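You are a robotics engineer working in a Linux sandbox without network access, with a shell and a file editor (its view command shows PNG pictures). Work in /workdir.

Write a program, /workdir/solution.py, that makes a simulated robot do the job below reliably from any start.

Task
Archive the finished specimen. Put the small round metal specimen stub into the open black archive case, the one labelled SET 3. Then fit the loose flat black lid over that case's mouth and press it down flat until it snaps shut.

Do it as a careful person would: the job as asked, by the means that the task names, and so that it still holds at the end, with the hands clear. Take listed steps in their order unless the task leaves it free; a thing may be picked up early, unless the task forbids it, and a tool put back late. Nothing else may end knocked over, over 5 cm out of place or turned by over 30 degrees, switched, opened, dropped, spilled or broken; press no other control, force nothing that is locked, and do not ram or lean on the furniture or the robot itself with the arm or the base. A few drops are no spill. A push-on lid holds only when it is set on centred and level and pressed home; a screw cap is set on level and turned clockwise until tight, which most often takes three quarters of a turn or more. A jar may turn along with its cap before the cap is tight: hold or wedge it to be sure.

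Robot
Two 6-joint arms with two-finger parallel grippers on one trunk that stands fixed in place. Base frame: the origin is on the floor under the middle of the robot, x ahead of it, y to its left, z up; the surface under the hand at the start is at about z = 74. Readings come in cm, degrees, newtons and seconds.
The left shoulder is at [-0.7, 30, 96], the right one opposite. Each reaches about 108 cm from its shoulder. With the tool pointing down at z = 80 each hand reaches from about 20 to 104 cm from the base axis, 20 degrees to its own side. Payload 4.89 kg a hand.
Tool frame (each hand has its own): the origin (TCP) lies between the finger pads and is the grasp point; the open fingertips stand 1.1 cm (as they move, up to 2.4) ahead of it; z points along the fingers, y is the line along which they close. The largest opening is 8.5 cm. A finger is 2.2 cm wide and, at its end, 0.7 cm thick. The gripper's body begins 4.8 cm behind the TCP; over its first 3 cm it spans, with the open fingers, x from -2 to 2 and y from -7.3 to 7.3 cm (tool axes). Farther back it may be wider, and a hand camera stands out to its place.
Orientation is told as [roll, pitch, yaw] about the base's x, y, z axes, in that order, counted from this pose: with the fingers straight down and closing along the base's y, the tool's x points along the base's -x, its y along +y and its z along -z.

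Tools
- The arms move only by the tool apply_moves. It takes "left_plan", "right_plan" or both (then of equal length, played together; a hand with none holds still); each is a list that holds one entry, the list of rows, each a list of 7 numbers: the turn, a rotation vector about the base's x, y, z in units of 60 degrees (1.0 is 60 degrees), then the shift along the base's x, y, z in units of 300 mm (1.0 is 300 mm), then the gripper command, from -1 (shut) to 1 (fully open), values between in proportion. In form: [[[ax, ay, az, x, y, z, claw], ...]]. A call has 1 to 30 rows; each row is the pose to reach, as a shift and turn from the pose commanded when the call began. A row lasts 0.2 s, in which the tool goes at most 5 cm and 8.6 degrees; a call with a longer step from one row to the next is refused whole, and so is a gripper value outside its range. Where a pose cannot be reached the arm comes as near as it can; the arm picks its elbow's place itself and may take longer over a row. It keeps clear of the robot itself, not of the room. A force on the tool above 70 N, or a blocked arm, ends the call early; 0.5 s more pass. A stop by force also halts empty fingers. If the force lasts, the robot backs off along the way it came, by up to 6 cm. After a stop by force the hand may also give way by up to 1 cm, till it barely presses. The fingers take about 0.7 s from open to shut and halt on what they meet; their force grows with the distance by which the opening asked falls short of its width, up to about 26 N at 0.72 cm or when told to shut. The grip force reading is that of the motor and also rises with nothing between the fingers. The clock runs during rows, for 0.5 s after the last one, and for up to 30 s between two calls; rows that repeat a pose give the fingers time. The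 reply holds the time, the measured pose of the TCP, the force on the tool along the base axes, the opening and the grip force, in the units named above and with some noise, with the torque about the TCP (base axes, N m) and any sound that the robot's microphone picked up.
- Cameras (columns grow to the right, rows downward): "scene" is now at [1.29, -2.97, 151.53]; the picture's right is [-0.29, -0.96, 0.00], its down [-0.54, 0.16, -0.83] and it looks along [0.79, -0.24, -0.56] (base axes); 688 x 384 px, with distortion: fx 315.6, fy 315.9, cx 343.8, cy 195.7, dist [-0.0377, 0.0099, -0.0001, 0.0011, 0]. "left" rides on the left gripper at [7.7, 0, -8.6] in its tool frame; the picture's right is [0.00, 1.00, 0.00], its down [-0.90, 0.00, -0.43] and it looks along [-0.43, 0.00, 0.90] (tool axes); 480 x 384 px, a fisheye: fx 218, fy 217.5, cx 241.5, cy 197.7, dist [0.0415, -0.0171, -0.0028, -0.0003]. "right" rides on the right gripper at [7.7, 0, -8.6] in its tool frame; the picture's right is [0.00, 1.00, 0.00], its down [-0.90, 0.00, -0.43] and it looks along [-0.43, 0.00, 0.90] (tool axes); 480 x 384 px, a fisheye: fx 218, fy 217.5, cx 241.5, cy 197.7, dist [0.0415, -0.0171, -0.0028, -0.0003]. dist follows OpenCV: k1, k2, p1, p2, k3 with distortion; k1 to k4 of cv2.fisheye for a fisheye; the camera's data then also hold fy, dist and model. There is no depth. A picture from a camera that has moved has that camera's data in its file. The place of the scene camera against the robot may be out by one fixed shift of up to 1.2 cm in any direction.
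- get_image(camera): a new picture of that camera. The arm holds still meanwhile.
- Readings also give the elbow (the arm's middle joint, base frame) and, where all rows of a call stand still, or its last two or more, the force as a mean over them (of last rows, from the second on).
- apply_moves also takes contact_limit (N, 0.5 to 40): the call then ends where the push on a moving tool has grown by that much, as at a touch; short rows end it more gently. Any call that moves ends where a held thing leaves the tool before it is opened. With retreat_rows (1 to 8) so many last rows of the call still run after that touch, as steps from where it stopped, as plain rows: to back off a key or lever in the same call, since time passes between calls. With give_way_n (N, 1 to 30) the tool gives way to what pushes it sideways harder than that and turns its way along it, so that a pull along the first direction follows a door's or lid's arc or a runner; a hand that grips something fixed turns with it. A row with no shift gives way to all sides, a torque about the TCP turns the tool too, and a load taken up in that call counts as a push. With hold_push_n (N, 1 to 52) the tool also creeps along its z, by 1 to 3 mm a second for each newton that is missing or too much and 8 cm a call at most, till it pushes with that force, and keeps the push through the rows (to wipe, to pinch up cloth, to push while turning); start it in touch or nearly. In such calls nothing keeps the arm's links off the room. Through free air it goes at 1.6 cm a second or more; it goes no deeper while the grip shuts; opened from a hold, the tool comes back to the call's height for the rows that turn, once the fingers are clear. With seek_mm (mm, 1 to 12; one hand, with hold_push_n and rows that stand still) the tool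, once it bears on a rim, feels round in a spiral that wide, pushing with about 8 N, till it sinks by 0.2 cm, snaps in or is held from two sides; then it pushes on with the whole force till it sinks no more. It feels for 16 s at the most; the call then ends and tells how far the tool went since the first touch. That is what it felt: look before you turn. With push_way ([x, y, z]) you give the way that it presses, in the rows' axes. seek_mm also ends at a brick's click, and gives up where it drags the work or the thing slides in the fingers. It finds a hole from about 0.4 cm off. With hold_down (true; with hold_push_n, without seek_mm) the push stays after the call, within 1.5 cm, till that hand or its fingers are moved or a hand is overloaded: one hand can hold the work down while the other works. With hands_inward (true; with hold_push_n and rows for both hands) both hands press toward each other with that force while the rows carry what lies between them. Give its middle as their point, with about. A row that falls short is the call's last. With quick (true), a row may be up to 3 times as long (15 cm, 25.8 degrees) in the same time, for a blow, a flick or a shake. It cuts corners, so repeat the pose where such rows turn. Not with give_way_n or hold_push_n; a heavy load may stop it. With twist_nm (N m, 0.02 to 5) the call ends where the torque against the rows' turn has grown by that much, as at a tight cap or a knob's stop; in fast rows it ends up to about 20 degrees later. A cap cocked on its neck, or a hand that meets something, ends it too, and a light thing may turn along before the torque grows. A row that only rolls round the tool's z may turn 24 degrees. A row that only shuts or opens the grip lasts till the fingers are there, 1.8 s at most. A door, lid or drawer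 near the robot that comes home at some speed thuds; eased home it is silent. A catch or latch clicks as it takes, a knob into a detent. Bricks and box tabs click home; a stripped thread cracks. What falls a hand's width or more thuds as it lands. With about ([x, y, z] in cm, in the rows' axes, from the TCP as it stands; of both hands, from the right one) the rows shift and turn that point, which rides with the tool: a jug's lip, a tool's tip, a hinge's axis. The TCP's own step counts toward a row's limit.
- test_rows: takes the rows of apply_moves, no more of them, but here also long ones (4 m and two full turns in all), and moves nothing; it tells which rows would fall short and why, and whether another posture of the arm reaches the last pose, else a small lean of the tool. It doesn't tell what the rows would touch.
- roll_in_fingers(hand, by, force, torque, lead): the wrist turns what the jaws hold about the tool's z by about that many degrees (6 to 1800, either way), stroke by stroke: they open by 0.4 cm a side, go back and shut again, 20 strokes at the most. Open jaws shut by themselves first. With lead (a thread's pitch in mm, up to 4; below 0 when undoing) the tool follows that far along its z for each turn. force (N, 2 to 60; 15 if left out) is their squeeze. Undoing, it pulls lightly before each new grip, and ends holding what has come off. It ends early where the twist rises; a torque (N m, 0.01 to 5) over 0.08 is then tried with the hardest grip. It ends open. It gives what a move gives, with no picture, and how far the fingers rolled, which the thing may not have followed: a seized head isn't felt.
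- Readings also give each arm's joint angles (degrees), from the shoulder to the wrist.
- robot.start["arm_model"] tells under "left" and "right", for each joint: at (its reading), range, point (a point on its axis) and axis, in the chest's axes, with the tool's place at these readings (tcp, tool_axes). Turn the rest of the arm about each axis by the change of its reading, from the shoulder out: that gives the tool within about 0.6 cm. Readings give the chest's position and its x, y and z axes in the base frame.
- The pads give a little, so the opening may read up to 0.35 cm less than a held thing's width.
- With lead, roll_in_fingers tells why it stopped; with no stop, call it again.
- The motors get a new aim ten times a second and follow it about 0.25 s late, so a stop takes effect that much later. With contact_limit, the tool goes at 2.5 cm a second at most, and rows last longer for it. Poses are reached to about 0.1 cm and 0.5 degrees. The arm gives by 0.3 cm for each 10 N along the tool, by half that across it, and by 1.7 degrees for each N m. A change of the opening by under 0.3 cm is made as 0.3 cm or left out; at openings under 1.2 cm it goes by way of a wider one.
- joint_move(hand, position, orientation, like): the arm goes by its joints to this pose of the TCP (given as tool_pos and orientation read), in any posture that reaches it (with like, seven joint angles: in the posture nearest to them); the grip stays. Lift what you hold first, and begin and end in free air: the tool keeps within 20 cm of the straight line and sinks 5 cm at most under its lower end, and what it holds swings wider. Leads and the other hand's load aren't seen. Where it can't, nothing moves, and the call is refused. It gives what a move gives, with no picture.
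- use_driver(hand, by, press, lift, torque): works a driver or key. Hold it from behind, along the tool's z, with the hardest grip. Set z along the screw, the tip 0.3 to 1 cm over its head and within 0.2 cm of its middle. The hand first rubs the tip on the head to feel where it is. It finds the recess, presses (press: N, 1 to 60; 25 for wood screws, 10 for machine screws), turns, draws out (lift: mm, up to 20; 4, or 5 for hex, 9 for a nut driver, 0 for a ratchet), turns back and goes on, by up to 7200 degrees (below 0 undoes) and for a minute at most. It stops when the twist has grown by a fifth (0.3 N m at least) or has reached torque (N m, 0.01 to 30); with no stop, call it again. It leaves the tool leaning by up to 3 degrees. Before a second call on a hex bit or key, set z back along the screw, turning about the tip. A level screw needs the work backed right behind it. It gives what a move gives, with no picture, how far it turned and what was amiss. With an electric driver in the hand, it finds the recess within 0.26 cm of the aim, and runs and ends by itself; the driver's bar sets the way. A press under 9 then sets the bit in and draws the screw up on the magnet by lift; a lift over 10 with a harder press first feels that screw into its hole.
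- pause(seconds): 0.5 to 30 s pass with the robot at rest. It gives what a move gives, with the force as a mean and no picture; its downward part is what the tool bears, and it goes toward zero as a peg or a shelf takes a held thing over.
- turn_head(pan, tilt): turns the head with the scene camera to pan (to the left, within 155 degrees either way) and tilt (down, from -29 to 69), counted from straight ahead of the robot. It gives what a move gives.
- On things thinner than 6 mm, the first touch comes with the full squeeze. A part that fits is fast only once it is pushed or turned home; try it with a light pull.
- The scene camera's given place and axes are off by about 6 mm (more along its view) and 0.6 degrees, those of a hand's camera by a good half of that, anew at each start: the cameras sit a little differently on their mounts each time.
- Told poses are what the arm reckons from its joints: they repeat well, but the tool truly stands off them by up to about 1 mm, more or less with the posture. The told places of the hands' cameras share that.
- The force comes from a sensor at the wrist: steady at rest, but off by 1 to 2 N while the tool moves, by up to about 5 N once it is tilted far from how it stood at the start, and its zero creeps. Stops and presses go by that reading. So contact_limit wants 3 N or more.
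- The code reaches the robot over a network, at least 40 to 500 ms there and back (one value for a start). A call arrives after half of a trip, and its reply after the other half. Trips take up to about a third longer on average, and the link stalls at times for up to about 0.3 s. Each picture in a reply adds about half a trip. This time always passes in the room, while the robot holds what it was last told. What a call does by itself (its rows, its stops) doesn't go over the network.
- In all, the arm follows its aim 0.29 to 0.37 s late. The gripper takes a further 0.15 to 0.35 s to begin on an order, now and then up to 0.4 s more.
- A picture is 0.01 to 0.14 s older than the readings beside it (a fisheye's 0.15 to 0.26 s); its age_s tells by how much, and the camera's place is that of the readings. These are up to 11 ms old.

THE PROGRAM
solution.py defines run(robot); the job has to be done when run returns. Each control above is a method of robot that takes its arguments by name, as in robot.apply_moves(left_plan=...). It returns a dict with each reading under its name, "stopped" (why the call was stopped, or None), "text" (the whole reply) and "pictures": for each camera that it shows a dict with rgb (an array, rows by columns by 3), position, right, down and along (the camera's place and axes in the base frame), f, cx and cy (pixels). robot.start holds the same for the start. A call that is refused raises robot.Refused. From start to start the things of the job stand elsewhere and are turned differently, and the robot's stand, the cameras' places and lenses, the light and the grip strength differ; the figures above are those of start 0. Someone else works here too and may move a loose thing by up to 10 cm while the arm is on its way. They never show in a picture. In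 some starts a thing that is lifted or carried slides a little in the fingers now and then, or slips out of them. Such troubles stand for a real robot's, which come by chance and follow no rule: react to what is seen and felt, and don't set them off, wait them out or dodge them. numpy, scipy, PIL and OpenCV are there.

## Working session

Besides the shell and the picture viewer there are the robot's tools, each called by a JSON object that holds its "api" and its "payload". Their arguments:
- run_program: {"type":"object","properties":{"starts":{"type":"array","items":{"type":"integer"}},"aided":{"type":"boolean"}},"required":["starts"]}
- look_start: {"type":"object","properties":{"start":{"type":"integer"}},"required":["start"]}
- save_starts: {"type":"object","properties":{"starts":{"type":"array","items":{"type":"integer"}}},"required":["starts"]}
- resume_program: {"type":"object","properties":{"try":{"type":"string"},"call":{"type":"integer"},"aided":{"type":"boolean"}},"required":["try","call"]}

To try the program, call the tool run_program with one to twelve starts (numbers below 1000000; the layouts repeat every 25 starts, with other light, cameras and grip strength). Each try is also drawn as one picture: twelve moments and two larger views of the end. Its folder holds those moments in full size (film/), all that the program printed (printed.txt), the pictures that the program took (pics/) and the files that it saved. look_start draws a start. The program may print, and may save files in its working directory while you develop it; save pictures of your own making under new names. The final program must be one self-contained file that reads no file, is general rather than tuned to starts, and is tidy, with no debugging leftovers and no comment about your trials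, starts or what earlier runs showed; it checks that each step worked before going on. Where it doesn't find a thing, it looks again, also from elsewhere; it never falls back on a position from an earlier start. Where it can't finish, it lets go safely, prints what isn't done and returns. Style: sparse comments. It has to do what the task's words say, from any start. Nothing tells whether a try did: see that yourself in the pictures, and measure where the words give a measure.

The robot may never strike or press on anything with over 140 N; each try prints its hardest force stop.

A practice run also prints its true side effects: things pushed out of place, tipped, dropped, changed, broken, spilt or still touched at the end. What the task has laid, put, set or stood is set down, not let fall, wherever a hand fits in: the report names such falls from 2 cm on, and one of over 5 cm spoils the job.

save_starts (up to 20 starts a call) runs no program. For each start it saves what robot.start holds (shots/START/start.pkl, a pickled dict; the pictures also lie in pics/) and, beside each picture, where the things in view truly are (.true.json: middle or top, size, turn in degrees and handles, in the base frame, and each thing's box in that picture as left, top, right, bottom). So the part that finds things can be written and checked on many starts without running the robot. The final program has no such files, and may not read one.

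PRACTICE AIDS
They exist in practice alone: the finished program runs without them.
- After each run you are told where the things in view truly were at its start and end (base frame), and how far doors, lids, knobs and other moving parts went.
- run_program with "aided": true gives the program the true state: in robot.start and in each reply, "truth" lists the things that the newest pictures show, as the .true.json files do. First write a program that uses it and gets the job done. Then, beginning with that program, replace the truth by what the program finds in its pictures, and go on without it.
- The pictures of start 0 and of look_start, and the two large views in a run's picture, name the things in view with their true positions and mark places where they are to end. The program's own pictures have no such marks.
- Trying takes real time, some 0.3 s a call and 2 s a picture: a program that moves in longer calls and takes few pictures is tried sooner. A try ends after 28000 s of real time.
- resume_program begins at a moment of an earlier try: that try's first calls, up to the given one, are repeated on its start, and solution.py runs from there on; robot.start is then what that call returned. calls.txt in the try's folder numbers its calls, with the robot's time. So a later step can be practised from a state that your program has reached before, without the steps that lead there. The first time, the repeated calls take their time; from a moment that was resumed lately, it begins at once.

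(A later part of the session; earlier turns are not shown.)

View /workdir/pics/m0.png

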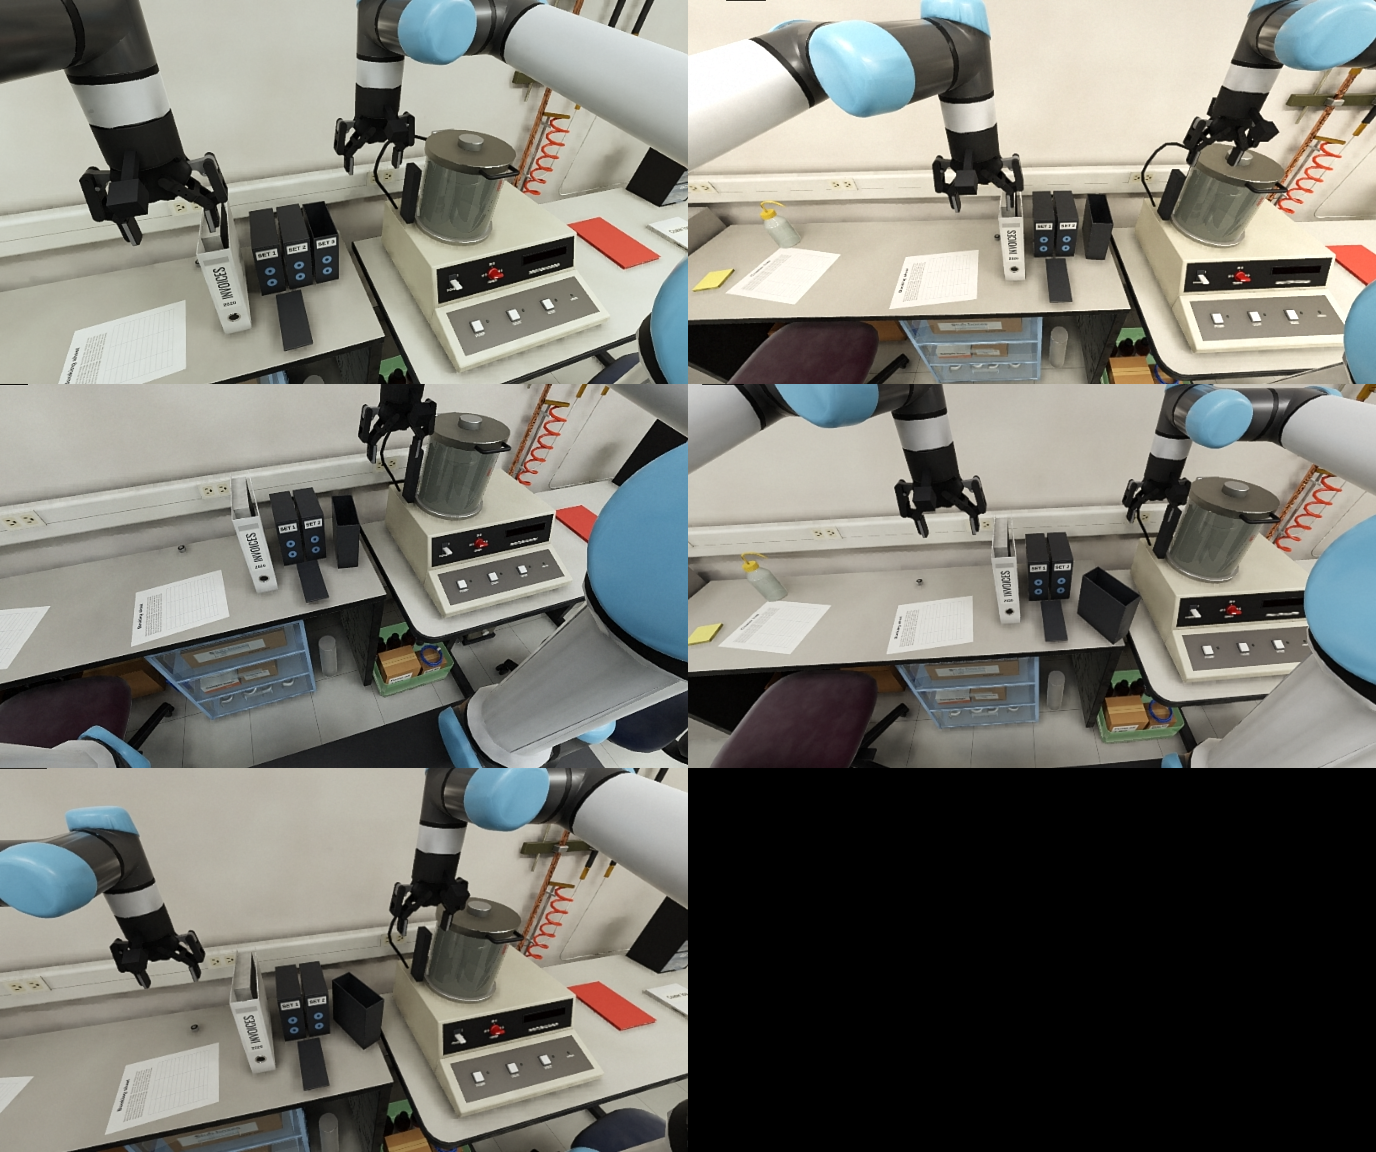

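View /workdir/pics/m1.png

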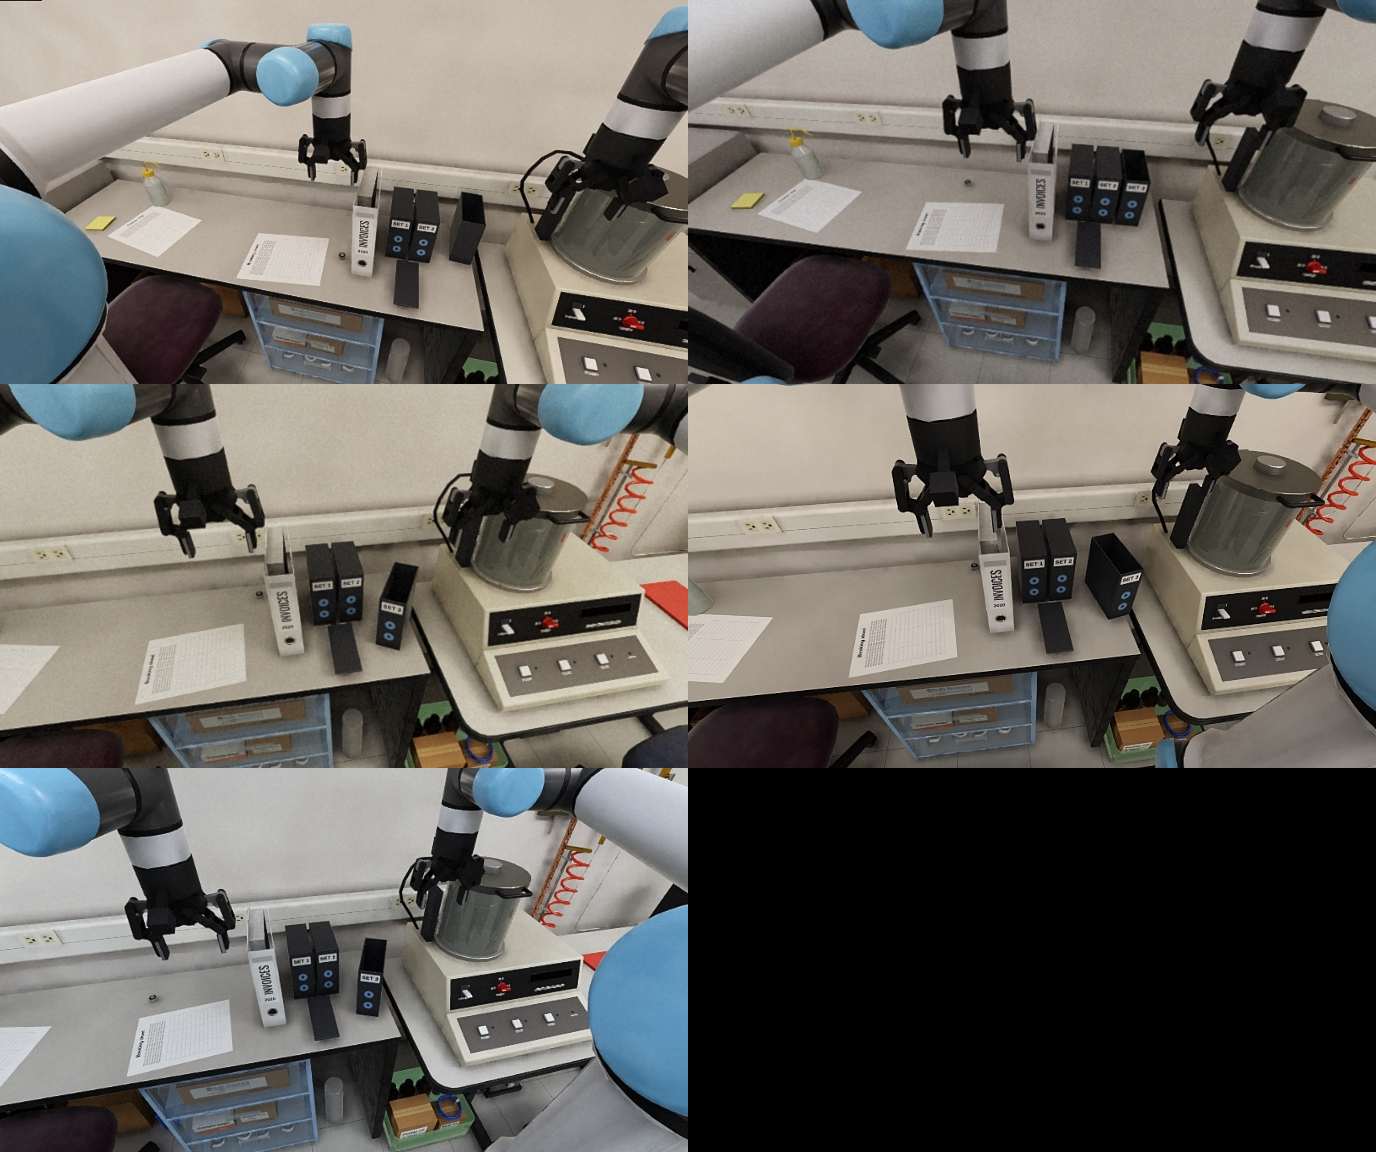

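View /workdir/pics/m2.png

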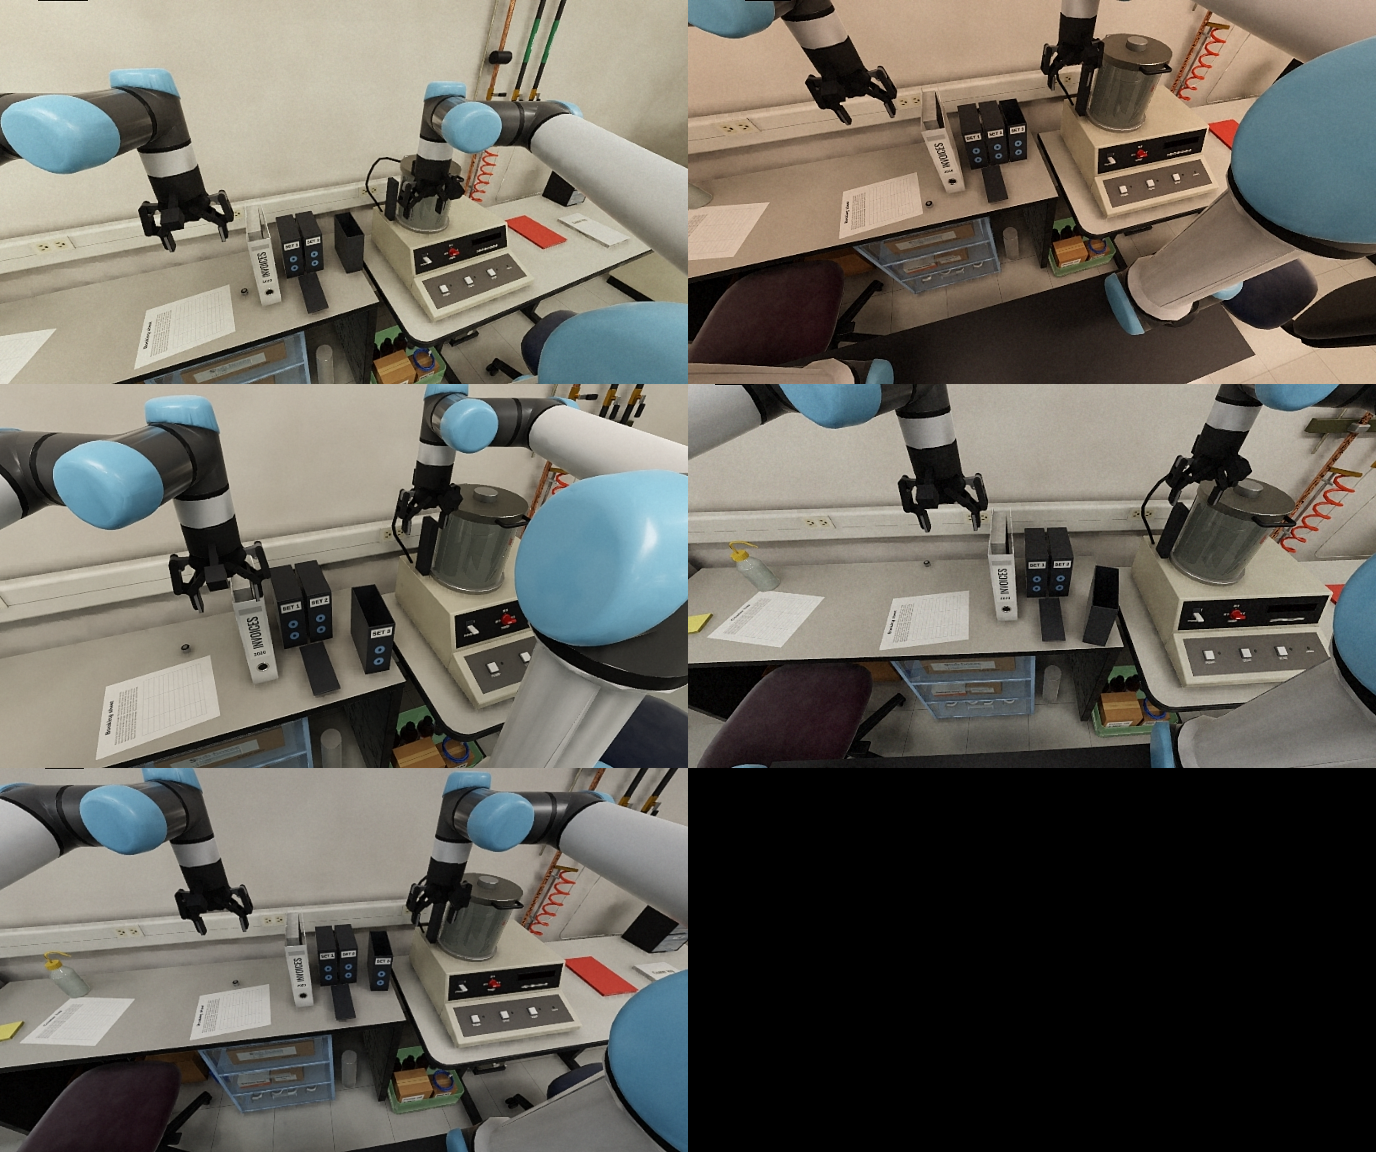

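View /workdir/pics/m3.png

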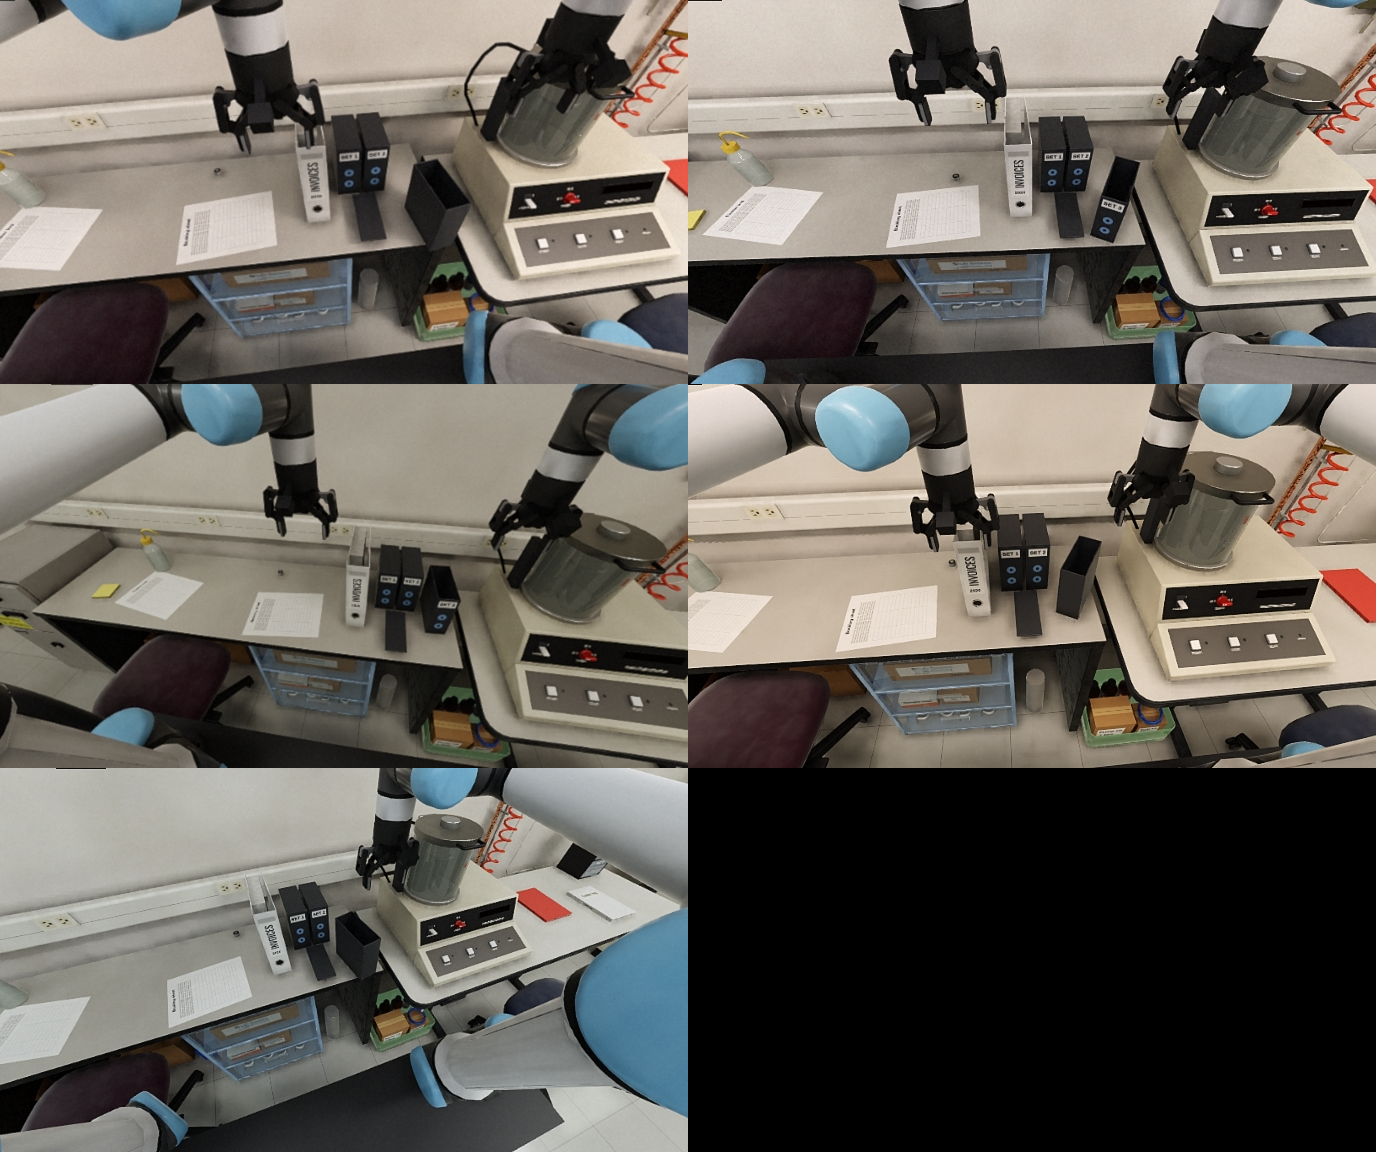

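View /workdir/pics/m4.png

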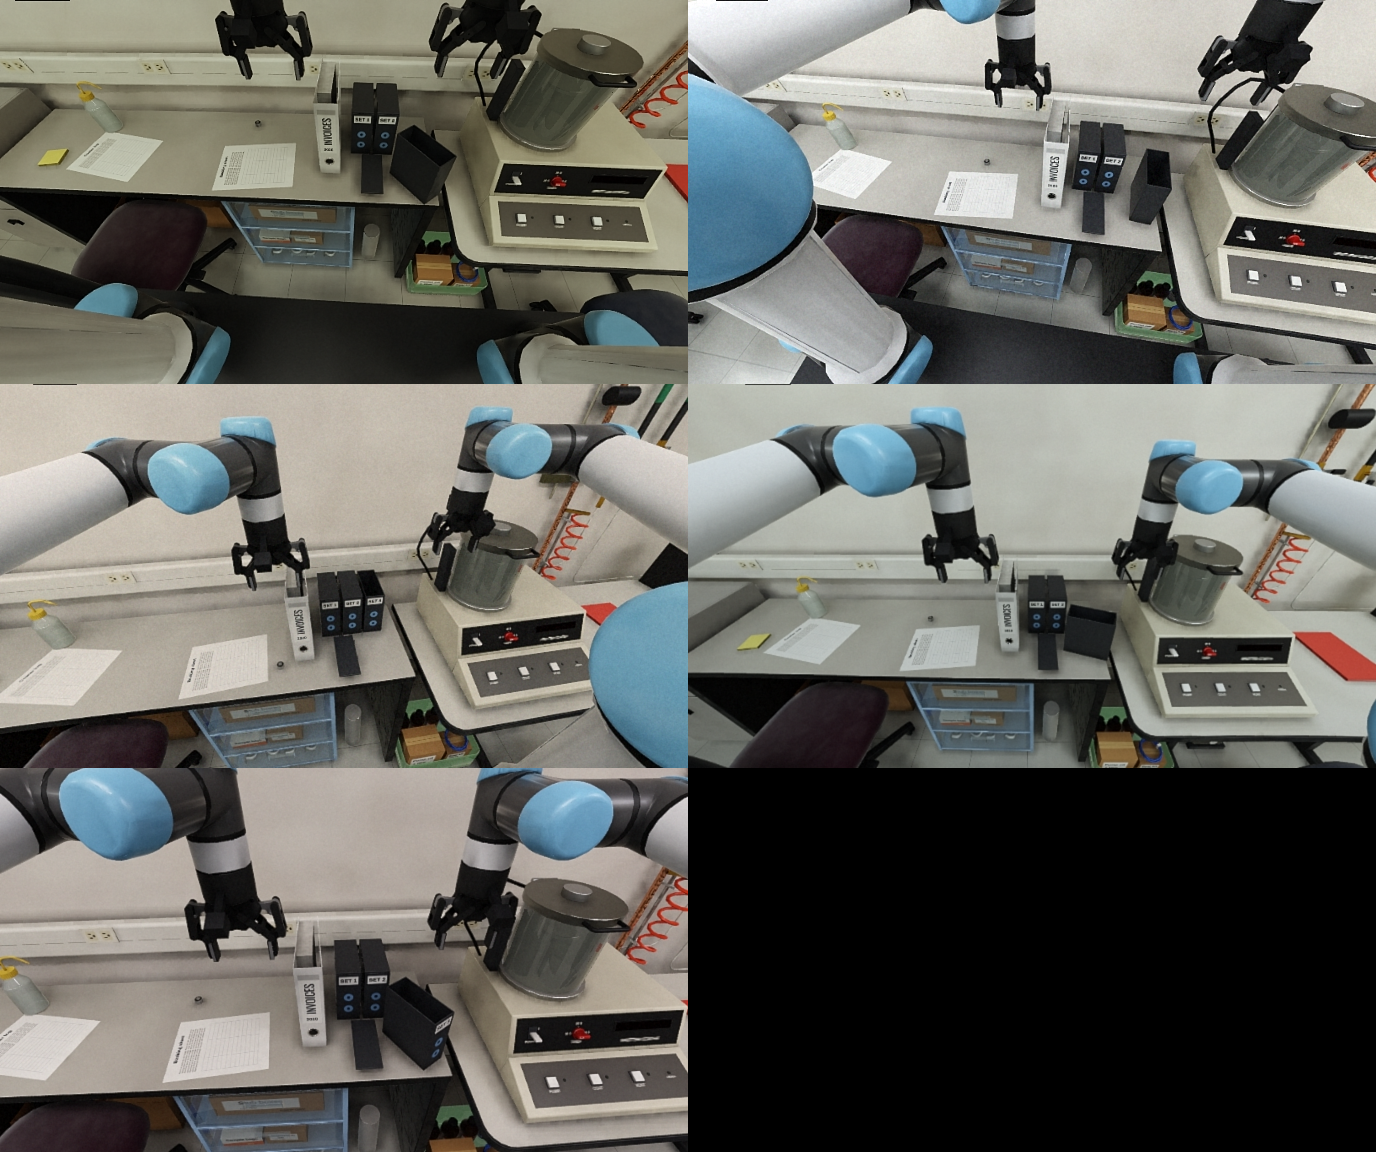

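```bash
mkdir -p /workdir/dev && cd /workdir/dev && cat > cam.py <<'E'
import numpy as np, cv2, pickle, json
def project(pic, P):
    d = np.asarray(P, float) - pic['position']
    x, y, z = d @ pic['right'], d @ pic['down'], d @ pic['along']
    k = pic['dist']
    if pic['model'] == 'fisheye':
        r = np.hypot(x, y) + 1e-9
        t = np.arctan2(r, z); t2 = t*t
        s = t*(1+t2*(k[0]+t2*(k[1]+t2*(k[2]+t2*k[3]))))/r
        u, v = x*s, y*s
    else:
        x, y = x/z, y/z; r2 = x*x+y*y
        s = 1+r2*(k[0]+r2*(k[1]+r2*k[4]))
        u = x*s+2*k[2]*x*y+k[3]*(r2+2*x*x); v = y*s+k[2]*(r2+2*y*y)+2*k[3]*x*y
    return np.stack([pic['f']*u+pic['cx'], pic['fy']*v+pic['cy']], -1)
def ray(pic, uv):
    uv=np.asarray(uv,float).reshape(-1,1,2)
    K=np.array([[pic['f'],0,pic['cx']],[0,pic['fy'],pic['cy']],[0,0,1]])
    if pic['model']=='fisheye': n=cv2.fisheye.undistortPoints(uv,K,np.array(pic['dist'],float))
    else: n=cv2.undistortPoints(uv,K,np.array(pic['dist'],float))
    n=n.reshape(-1,2)
    d=n[:,:1]*pic['right']+n[:,1:]*pic['down']+pic['along']
    return d/np.linalg.norm(d,axis=1,keepdims=True)
def tri(obs):
    A=np.zeros((3,3));b=np.zeros(3)
    for pic,uv in obs:
        d=ray(pic,uv)[0];M=np.eye(3)-np.outer(d,d);A+=M;b+=M@pic['position']
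    return np.linalg.solve(A,b)
def ortho(pic,z,x0,x1,y0,y1,s=6,grid=True):
    xs=np.arange(x1,x0,-1/s); ys=np.arange(y1,y0,-1/s)
    X,Y=np.meshgrid(xs,ys,indexing='ij')
    uv=project(pic,np.stack([X,Y,np.full_like(X,z)],-1)).astype(np.float32)
    im=cv2.remap(pic['rgb'],uv[...,0],uv[...,1],cv2.INTER_CUBIC)
    if grid:
        for x in range(int(np.ceil(x0/10))*10,int(x1),10):
            r=int((x1-x)*s); im[r,::4]=(255,0,0); cv2.putText(im,str(x),(0,r),0,.4,(255,0,0))
        for y in range(int(np.ceil(y0/10))*10,int(y1),10):
            c=int((y1-y)*s); im[::4,c]=(255,0,0); cv2.putText(im,str(y),(c,10),0,.4,(255,0,0))
    return im
def start(s): return pickle.load(open(f'/workdir/shots/{s}/start.pkl','rb'))
def loadpic(path):
    j=json.load(open(path.replace('.png','.json')))
    for k in ('position','right','down','along','dist'): j[k]=np.array(j[k],float)
    j['rgb']=cv2.imread(path)[...,::-1].copy(); return j
def save(n,im): cv2.imwrite('/workdir/pics/'+n,np.ascontiguousarray(im[...,::-1]))
E
python3 -c "
from cam import *
d=start(4)
save('o.png',np.vstack([ortho(d['pictures'][c],74,30,110,-70,70,6) for c in ('left','right')]))
"
```

```text
Traceback (most recent call last):
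  File "<string>", line 4, in <module>
    save('o.png',np.vstack([ortho(d['pictures'][c],74,30,110,-70,70,6) for c in ('left','right')]))
                            ~~~~~^^^^^^^^^^^^^^^^^^^^^^^^^^^^^^^^^^^^^
  File "/workdir/dev/cam.py", line 36, in ortho
    r=int((x1-x)*s); im[r,::4]=(255,0,0); cv2.putText(im,str(x),(0,r),0,.4,(255,0,0))
                     ~~^^^^^^^
IndexError: index 480 is out of bounds for axis 0 with size 480
```

View /workdir/pics/o.png

```text
The path /workdir/pics/o.png does not exist. Please provide a valid path.
```

```bash
cd /workdir/dev && sed -i 's/r=int((x1-x)\*s);/r=min(int((x1-x)*s),len(im)-1);/; s/c=int((y1-y)\*s);/c=min(int((y1-y)*s),im.shape[1]-1);/' cam.py
python3 -c "
from cam import *
d=start(4)
save('o.png',np.vstack([ortho(d['pictures'][c],74,30,110,-70,70,6) for c in ('left','scene')]))
"
```

```text
(no output)
```

View /workdir/pics/o.png

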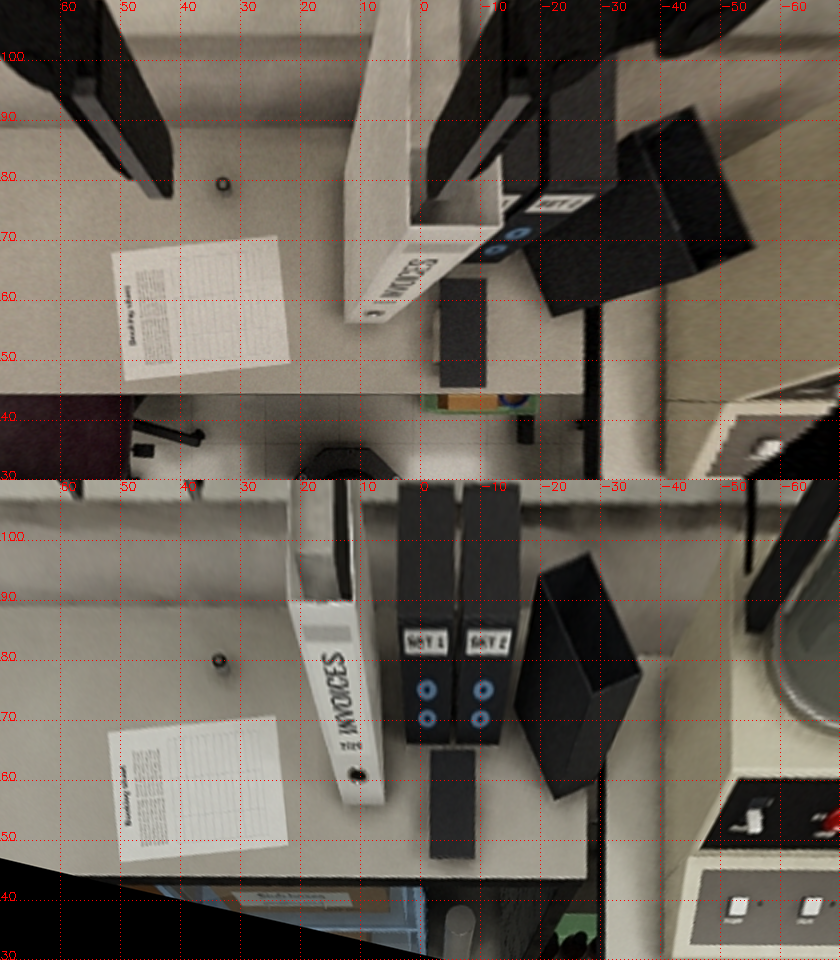

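```bash
cd /workdir/dev && cat > lib0.py <<'E'
import numpy as np, cv2, pickle
from scipy.spatial.transform import Rotation as Rot
R0 = np.diag([-1., 1., -1.])
def ori(roll=0, pitch=0, yaw=0):
    return Rot.from_euler('xyz', [roll, pitch, yaw], degrees=True).as_matrix() @ R0
class Bot:
    def __init__(s, robot):
        s.r = robot; s.last = robot.start; s.n = 0
        s.claw = {h: min(1, s.last[h+'_width']/8.5*2-1) for h in ('left', 'right')}
    def pose(s, h):
        return np.array(s.last[h+'_tool_pos']), ori(*s.last[h+'_orientation'])
    def show(s, h, tag=''):
        l = s.last
        print(tag, 't', l['time_s'], h, l[h+'_tool_pos'], l[h+'_orientation'], 'F', l[h+'_contact_force'], 'T', l[h+'_wrist_torque'], 'w', l[h+'_width'], l[h+'_gripper_force'], 'stop', l['stopped'], [x for x in l['text'].split('\n') if 'sound' in x.lower() or 'heard' in x.lower()])
    def move(s, h, pos=None, R=None, width=None, step=4.0, hold=0, **kw):
        p0, Ra = s.pose(h)
        d = np.zeros(3) if pos is None else np.array(pos)-p0
        w = np.zeros(3) if R is None else Rot.from_matrix(R@Ra.T).as_rotvec(degrees=True)
        if width is not None: s.claw[h] = float(np.clip(width/8.5*2-1, -1, 1))
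        n = max(1, int(np.ceil(max(np.linalg.norm(d)/step, np.linalg.norm(w)/8))))
        n = min(n, 30-hold)
        rows = [[*(w*k/n/60), *(d*k/n/30), s.claw[h]] for k in range(1, n+1)]
        rows += rows[-1:]*hold
        s.last = s.r.apply_moves(**{h+'_plan': [[[float(v) for v in r] for r in rows]]}, **kw)
        s.show(h)
        return s.last
    def pic(s, cam, tag=None):
        s.last = s.r.get_image(camera=cam)
        s.n += 1
        if tag: pickle.dump(s.last, open(f'{tag}.pkl', 'wb'))
        return s.last['pictures'][cam]
E
cat > e1.py <<'E'
def run(robot):
    b = Bot(robot)
    print(robot.start['truth'])
    b.move('left', [70, 33, 110])
    print(b.last.keys(), b.last['pictures'].keys())
    b.pic('left', 'a1')
    print(b.last['text'])
    b.move('left', [74, 50, 100])
    b.pic('left', 'a2')
    b.move('left', [76, 33, 88])
    b.pic('left', 'a3')
    b.move('left', [78.7, 32.9, 80], width=5)
    b.pic('left', 'a4')
    b.move('left', [78.7, 32.9, 76.8])
    b.pic('left', 'a5')
    b.move('left', [78.7, 32.9, 74.5], step=0.3, contact_limit=5)
    print(b.last['text'])
    b.pic('left', 'a6')
    p,_ = b.pose('left')
    b.move('left', p+[0,0,0.9])
    b.move('left', width=0, hold=3)
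    b.pic('left', 'a7')
    b.move('left', p+[0,0,5])
    b.pic('left', 'a8')
    b.pic('scene', 'a9')
    b.move('right', [60, -18, 112])
    b.pic('right', 'b1')
    b.move('right', [66.5, -21.8, 103], ori(0,0,24))
    b.pic('right', 'b2')
    b.move('right', [54, -5, 105], ori(0,0,0))
    b.pic('right', 'b3')
    b.move('right', [54, -5, 90], ori(0,0,0))
    b.pic('right', 'b4')
E
cat lib0.py e1.py > ../solution.py
```

```text
(no output)
```

{"api": "run_program", "payload": {"starts": [4], "aided": true}}

```text
start 4: the program crashed; ended at 2 s after 2 calls; force stops 0; side effects: none; picture: runs/004_start4/film.png
truly, at the start (base frame, cm): specimen stub middle [78.7, 32.9, 74.9], turned 174.0 degrees; slide archive case middle [66.5, -21.8, 83.2], turned 114.0 degrees; sputter coater lid middle [62.8, -54.5, 115.4], turned to -0.0 degrees (shut 0.0, open 88.0); ring binder middle [69.0, 9.5, 88.5], turned -90.0 degrees; sputter coater power switch middle [44.3, -45.0, 88.5], turned to -0.0 degrees (shut 0.0, open 36.0); slide archive case lid middle [75.0, -1.0, 92.7], turned -90.0 degrees; slide archive case lid middle [75.0, -9.2, 92.7], turned -90.0 degrees; sputter coater timer knob middle [44.7, -57.0, 88.0], turned to 0.0 degrees (shut 0.0, open 180.0)
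truly, at the end (base frame, cm): specimen stub middle [78.7, 32.9, 74.9], turned 174.0 degrees; slide archive case middle [66.5, -21.8, 83.2], turned 114.0 degrees; sputter coater lid middle [62.8, -54.5, 115.4], turned to -0.0 degrees (shut 0.0, open 88.0); ring binder middle [69.0, 9.5, 88.5], turned -90.0 degrees; printed sheet middle [59.0, 37.0, 74.0], its own corners [[49.7, 22.0, 74.1], [71.2, 24.3, 74.0], [68.3, 52.0, 74.0], [46.8, 49.7, 74.0]], 100% lying open; sputter coater power switch middle [44.3, -45.0, 88.5], turned to -0.0 degrees (shut 0.0, open 36.0); slide archive case lid middle [75.0, -1.0, 92.7], turned -90.0 degrees; slide archive case middle [75.0, -1.0, 83.2], turned -90.0 degrees; sputter coater timer knob middle [44.7, -57.0, 88.0], turned to 0.0 degrees (shut 0.0, open 180.0)
truly, parts that move: sputter coater lid turns from 0 (shut) to 88 (open) degrees: -0 at the start, -0 to -0 on the way, -0 at the end; sputter coater power switch turns from 0 (shut) to 36 (open) degrees: -0 at the start, -0 to -0 on the way, -0 at the end; sputter coater timer knob turns from 0 (shut) to 180 (open) degrees: 0 at the start, 0 to 0 on the way, 0 at the end
 174.0, 'tilt': 0, 'foot_top_z': [74.0, 75.8]}, {'name': 'slide archive case', 'centre': [66.5, -21.8, 83.2], 'size': [7.2, 17.0, 18.4], 'yaw': 114.0, 'tilt': 0, 'foot_top_z': [74.0, 92.4]}, {'name': 'sputter coater lid', 'centre': [62.8, -54.5, 115.4], 'handles': [[49.6, -54.5, 115.3]], 'moves': 'turns', 'axis': [0.0, 1.0, 0.0], 'pivot': [75.2, -54.5, 115.3], 'now': -0.0, 'shut_open': [0.0, 88.0]}, {'name': 'ring binder', 'centre': [69.0, 9.5, 88.5], 'size': [7.0, 25.0, 29.0], 'yaw': -90.0, 'tilt': 0, 'foot_top_z': [74.0, 103.0]}, {'name': 'sputter coater power switch', 'centre': [44.3, -45.0, 88.5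], 'handles': [[43.4, -45.0, 88.6]], 'moves': 'turns', 'axis': [0.0, 1.0, 0.0], 'pivot': [45.8, -45.0, 88.4], 'now': -0.0, 'shut_open': [0.0, 36.0]}, {'name': 'slide archive case lid', 'centre': [75.0, -1.0, 92.7], 'size': [7.2, 17.0, 0.6], 'yaw': -90.0, 'tilt': 0, 'foot_top_z': [92.4, 93.0]}, {'name': 'slide archive case lid', 'centre': [75.0, -9.2, 92.7], 'size': [7.2, 17.0, 0.6], 'yaw': -90.0, 'tilt': 0, 'foot_top_z': [92.4, 93.0]}, {'name': 'sputter coater timer knob', 'centre': [44.7, -57.0, 88.0], 'handles': [[44.1, -57.0, 88.2]], 'moves': 'turns', 'axis': [0.91, 0.0, -0.41], 'pivot': [45.6, -57.0, 87.5], 'now': 0.0, 'shut_open': [0.0, 180.0]}]
 t 2.0 left [70.05, 33.02, 109.96] [-0.1, 0.0, 0.0] F [0.1, 0.1, -0.2] T [-0.01, 0.01, -0.02] w 8.53 0.0 stop None []
dict_keys(['stopped', 'text', 'time_s', 'left_tool_pos', 'left_orientation', 'left_contact_force', 'left_wrist_torque', 'left_width', 'left_gripper_force', 'left_joint angles', 'left_elbow', 'right_tool_pos', 'right_orientation', 'right_contact_force', 'right_wrist_torque', 'right_width', 'right_gripper_force', 'right_joint angles', 'right_elbow', "left joints allow a turn about the tool's z of", 'chest position', 'chest axes', 'head pan, tilt', 'truth', 'pictures']) dict_keys([])
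taken
Traceback (most recent call last):
  File "solution.py", line 39, in run
    b.move('left', [74, 50, 100])
    ~~~~~~^^^^^^^^^^^^^^^^^^^^^^^
  File "solution.py", line 16, in move
    p0, Ra = s.pose(h)
             ~~~~~~^^^
  File "solution.py", line 11, in pose
    return np.array(s.last[h+'_tool_pos']), ori(*s.last[h+'_orientation'])
                    ~~~~~~^^^^^^^^^^^^^^^
KeyError: 'left_tool_pos'
```

```bash
cd /workdir/dev && python3 - <<'E'
s=open('lib0.py').read()
s=s.replace("""        s.last = s.r.get_image(camera=cam)
        s.n += 1
        if tag: pickle.dump(s.last, open(f'{tag}.pkl', 'wb'))
        return s.last['pictures'][cam]""","""        g = s.r.get_image(camera=cam)
        if tag: pickle.dump({**s.last, **g}, open(f'{tag}.pkl', 'wb'))
        return g['pictures'][cam]""")
open('lib0.py','w').write(s)
s=open('e1.py').read()
s=s.replace("    print(robot.start['truth'])\n","").replace("    print(b.last.keys(), b.last['pictures'].keys())\n","").replace("    b.pic('left', 'a1')\n    print(b.last['text'])\n","    b.pic('left', 'a1')\n")
open('e1.py','w').write(s)
E
cat lib0.py e1.py > ../solution.py
```

```text
(no output)
```

{"api": "run_program", "payload": {"starts": [4], "aided": true}}

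```text
start 4: the program ran to its end; ended at 26 s after 26 calls; force stops 0; side effects: stub g4 is still touched; picture: runs/005_start4/film.png
truly, at the start (base frame, cm): specimen stub middle [78.7, 32.9, 74.9], turned 174.0 degrees; slide archive case middle [66.5, -21.8, 83.2], turned 114.0 degrees; sputter coater lid middle [62.8, -54.5, 115.4], turned to -0.0 degrees (shut 0.0, open 88.0); ring binder middle [69.0, 9.5, 88.5], turned -90.0 degrees; sputter coater power switch middle [44.3, -45.0, 88.5], turned to -0.0 degrees (shut 0.0, open 36.0); slide archive case lid middle [75.0, -1.0, 92.7], turned -90.0 degrees; slide archive case lid middle [75.0, -9.2, 92.7], turned -90.0 degrees; sputter coater timer knob middle [44.7, -57.0, 88.0], turned to 0.0 degrees (shut 0.0, open 180.0)
truly, at the end (base frame, cm): specimen stub middle [78.8, 32.9, 78.9], turned 174.0 degrees; slide archive case middle [66.5, -21.8, 83.2], turned 114.0 degrees; slide archive case lid middle [54.0, -5.0, 77.8], turned -90.0 degrees; ring binder middle [69.0, 9.5, 88.5], turned -90.0 degrees; printed sheet middle [59.0, 37.0, 74.0], its own corners [[49.7, 22.0, 74.1], [71.2, 24.3, 74.0], [68.3, 52.0, 74.0], [46.8, 49.7, 74.0]], 100% lying open; slide archive case lid middle [75.0, -1.0, 92.7], turned -90.0 degrees; slide archive case middle [75.0, -1.0, 83.2], turned -90.0 degrees; slide archive case middle [75.0, -9.2, 83.2], turned -90.0 degrees; plastic tower top drawer middle [65.7, 26.0, 49.6], slid to 0.0 (shut 0.0, open 26.0); long carton middle [58.5, 26.0, 50.5], turned -90.0 degrees
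truly, parts that move: sputter coater lid turns from 0 (shut) to 88 (open) degrees: -0 at the start, -0 to -0 on the way, -0 at the end; sputter coater power switch turns from 0 (shut) to 36 (open) degrees: -0 at the start, -0 to -0 on the way, -0 at the end; sputter coater timer knob turns from 0 (shut) to 180 (open) degrees: 0 at the start, 0 to 0 on the way, 0 at the end; plastic tower top drawer slides from 0 (shut) to 260 (open) mm: 0 at the start, 0 to 0 on the way, 0 at the end
 []
 t 4.3 left [73.96, 50.03, 99.97] [-0.1, 0.0, 0.0] F [0.3, -0.5, 0.1] T [0.08, 0.04, 0.0] w 8.53 0.0 stop None []
 t 6.7 left [76.03, 32.97, 88.02] [0.1, 0.0, 0.0] F [0.0, 0.5, -0.2] T [-0.08, 0.02, 0.0] w 8.53 0.0 stop None []
 t 8.4 left [78.64, 32.91, 80.03] [0.0, 0.0, 0.0] F [0.4, 0.1, 0.1] T [-0.03, 0.05, 0.01] w 5.04 0.0 stop None []
 t 9.7 left [78.7, 32.88, 76.75] [0.0, 0.0, 0.0] F [0.0, 0.1, -0.2] T [0.0, 0.0, -0.01] w 5.04 0.1 stop None []
 t 11.6 left [78.73, 32.91, 76.16] [0.0, -0.1, 0.0] F [0.0, 0.0, 1.2] T [0.01, 0.02, -0.01] w 5.04 0.1 stop stopped in row 5 (left hand): the force on the tool changed by as much as was asked; the commanded pose now lies on the row's line, as far along as the tool got []
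time_s: 11.6
left_tool_pos: [78.73, 32.91, 76.16]
left_orientation: [0.0, -0.1, 0.0]
left_contact_force: [0.0, 0.0, 1.2]
left_wrist_torque: [0.01, 0.02, -0.01]
left_width: 5.04
left_gripper_force: 0.1
left_joint angles: [-3.4, 47.5, 0.0, 81.0, 128.5, 90.0, -3.4]
left_elbow: [37.3, 43.2, 124.7]
right_tool_pos: [47.53, -29.68, 123.07]
right_orientation: [0.0, 0.0, 0.0]
right_contact_force: [0.1, -0.2, 0.1]
right_wrist_torque: [0.02, 0.02, 0.0]
right_width: 8.53
right_gripper_force: 0.1
right_joint angles: [-1.5, -9.3, 0.0, 85.5, 76.2, 90.0, -1.5]
right_elbow: [-0.91, -41.1, 137.9]
left joints allow a turn about the tool's z of: [170.0, -170.0]
chest position: [-0.01, -0.01, 96.0]
chest axes: [[1.0, 0.0, 0.0], [0.0, 1.0, 0.0], [0.0, 0.0, 1.0]]
head pan, tilt: [-13.6, 36.1]
stopped in row 5 (left hand): the force on the tool changed by as much as was asked; the commanded pose now lies on the row's line, as far along as the tool got
 t 12.9 left [78.69, 32.9, 77.07] [0.0, -0.1, 0.0] F [0.2, 0.0, -0.6] T [0.0, 0.04, -0.03] w 5.04 0.1 stop None []
 t 15.1 left [78.69, 32.9, 77.08] [0.0, -0.1, 0.0] F [0.2, -0.1, -0.5] T [0.0, 0.03, -0.03] w 2.44 44.5 stop None []
 t 16.7 left [78.75, 32.9, 81.1] [0.0, -0.1, 0.0] F [0.1, 0.0, -0.4] T [0.01, 0.04, -0.03] w 2.44 44.4 stop None []
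 t 19.2 right [60.01, -17.95, 112.05] [-0.1, 0.1, 0.0] F [-0.5, -0.1, 0.0] T [0.04, -0.08, -0.01] w 8.53 0.1 stop None []
 t 21.1 right [66.48, -21.83, 102.9] [0.0, 0.0, 23.9] F [-0.1, 0.2, 0.0] T [-0.02, -0.02, -0.01] w 8.53 0.0 stop None []
 t 23.4 right [54.03, -5.02, 105.08] [0.0, -0.2, 0.4] F [0.2, 0.0, 0.1] T [0.02, 0.03, 0.01] w 8.53 0.1 stop None []
 t 25.4 right [54.02, -4.98, 90.06] [0.0, -0.1, -0.1] F [-0.5, -0.5, 0.3] T [0.08, -0.07, 0.01] w 8.53 0.0 stop None []
```

```bash
cd /workdir/dev && ls ../runs/005_start4 ../runs/005_start4/pics | head -70; python3 -c "
from cam import *
L=lambda t,c: pickle.load(open(f'../runs/005_start4/{t}.pkl','rb'))['pictures'][c]['rgb']
a=[L(f'a{i}','left') for i in range(1,9)]+[L(f'b{i}','right') for i in range(1,5)]
save('o.png',np.vstack([np.hstack(a[i*3:i*3+3]) for i in range(4)]))
"
```

```text
../runs/005_start4:
a1.pkl
a2.pkl
a3.pkl
a4.pkl
a5.pkl
a6.pkl
a7.pkl
a8.pkl
a9.pkl
b1.pkl
b2.pkl
b3.pkl
b4.pkl
calls.txt
film
film.png
pics
printed.txt
solution.py

../runs/005_start4/pics:
000_left.json
000_left.png
000_right.json
000_right.png
000_scene.json
000_scene.png
002_left.json
002_left.png
004_left.json
004_left.png
007_left.json
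007_left.png
009_left.json
009_left.png
011_left.json
011_left.png
013_left.json
013_left.png
017_left.json
017_left.png
019_left.json
019_left.png
021_scene.json
021_scene.png
023_right.json
023_right.png
025_right.json
025_right.png
028_right.json
028_right.png
030_right.json
030_right.png
```

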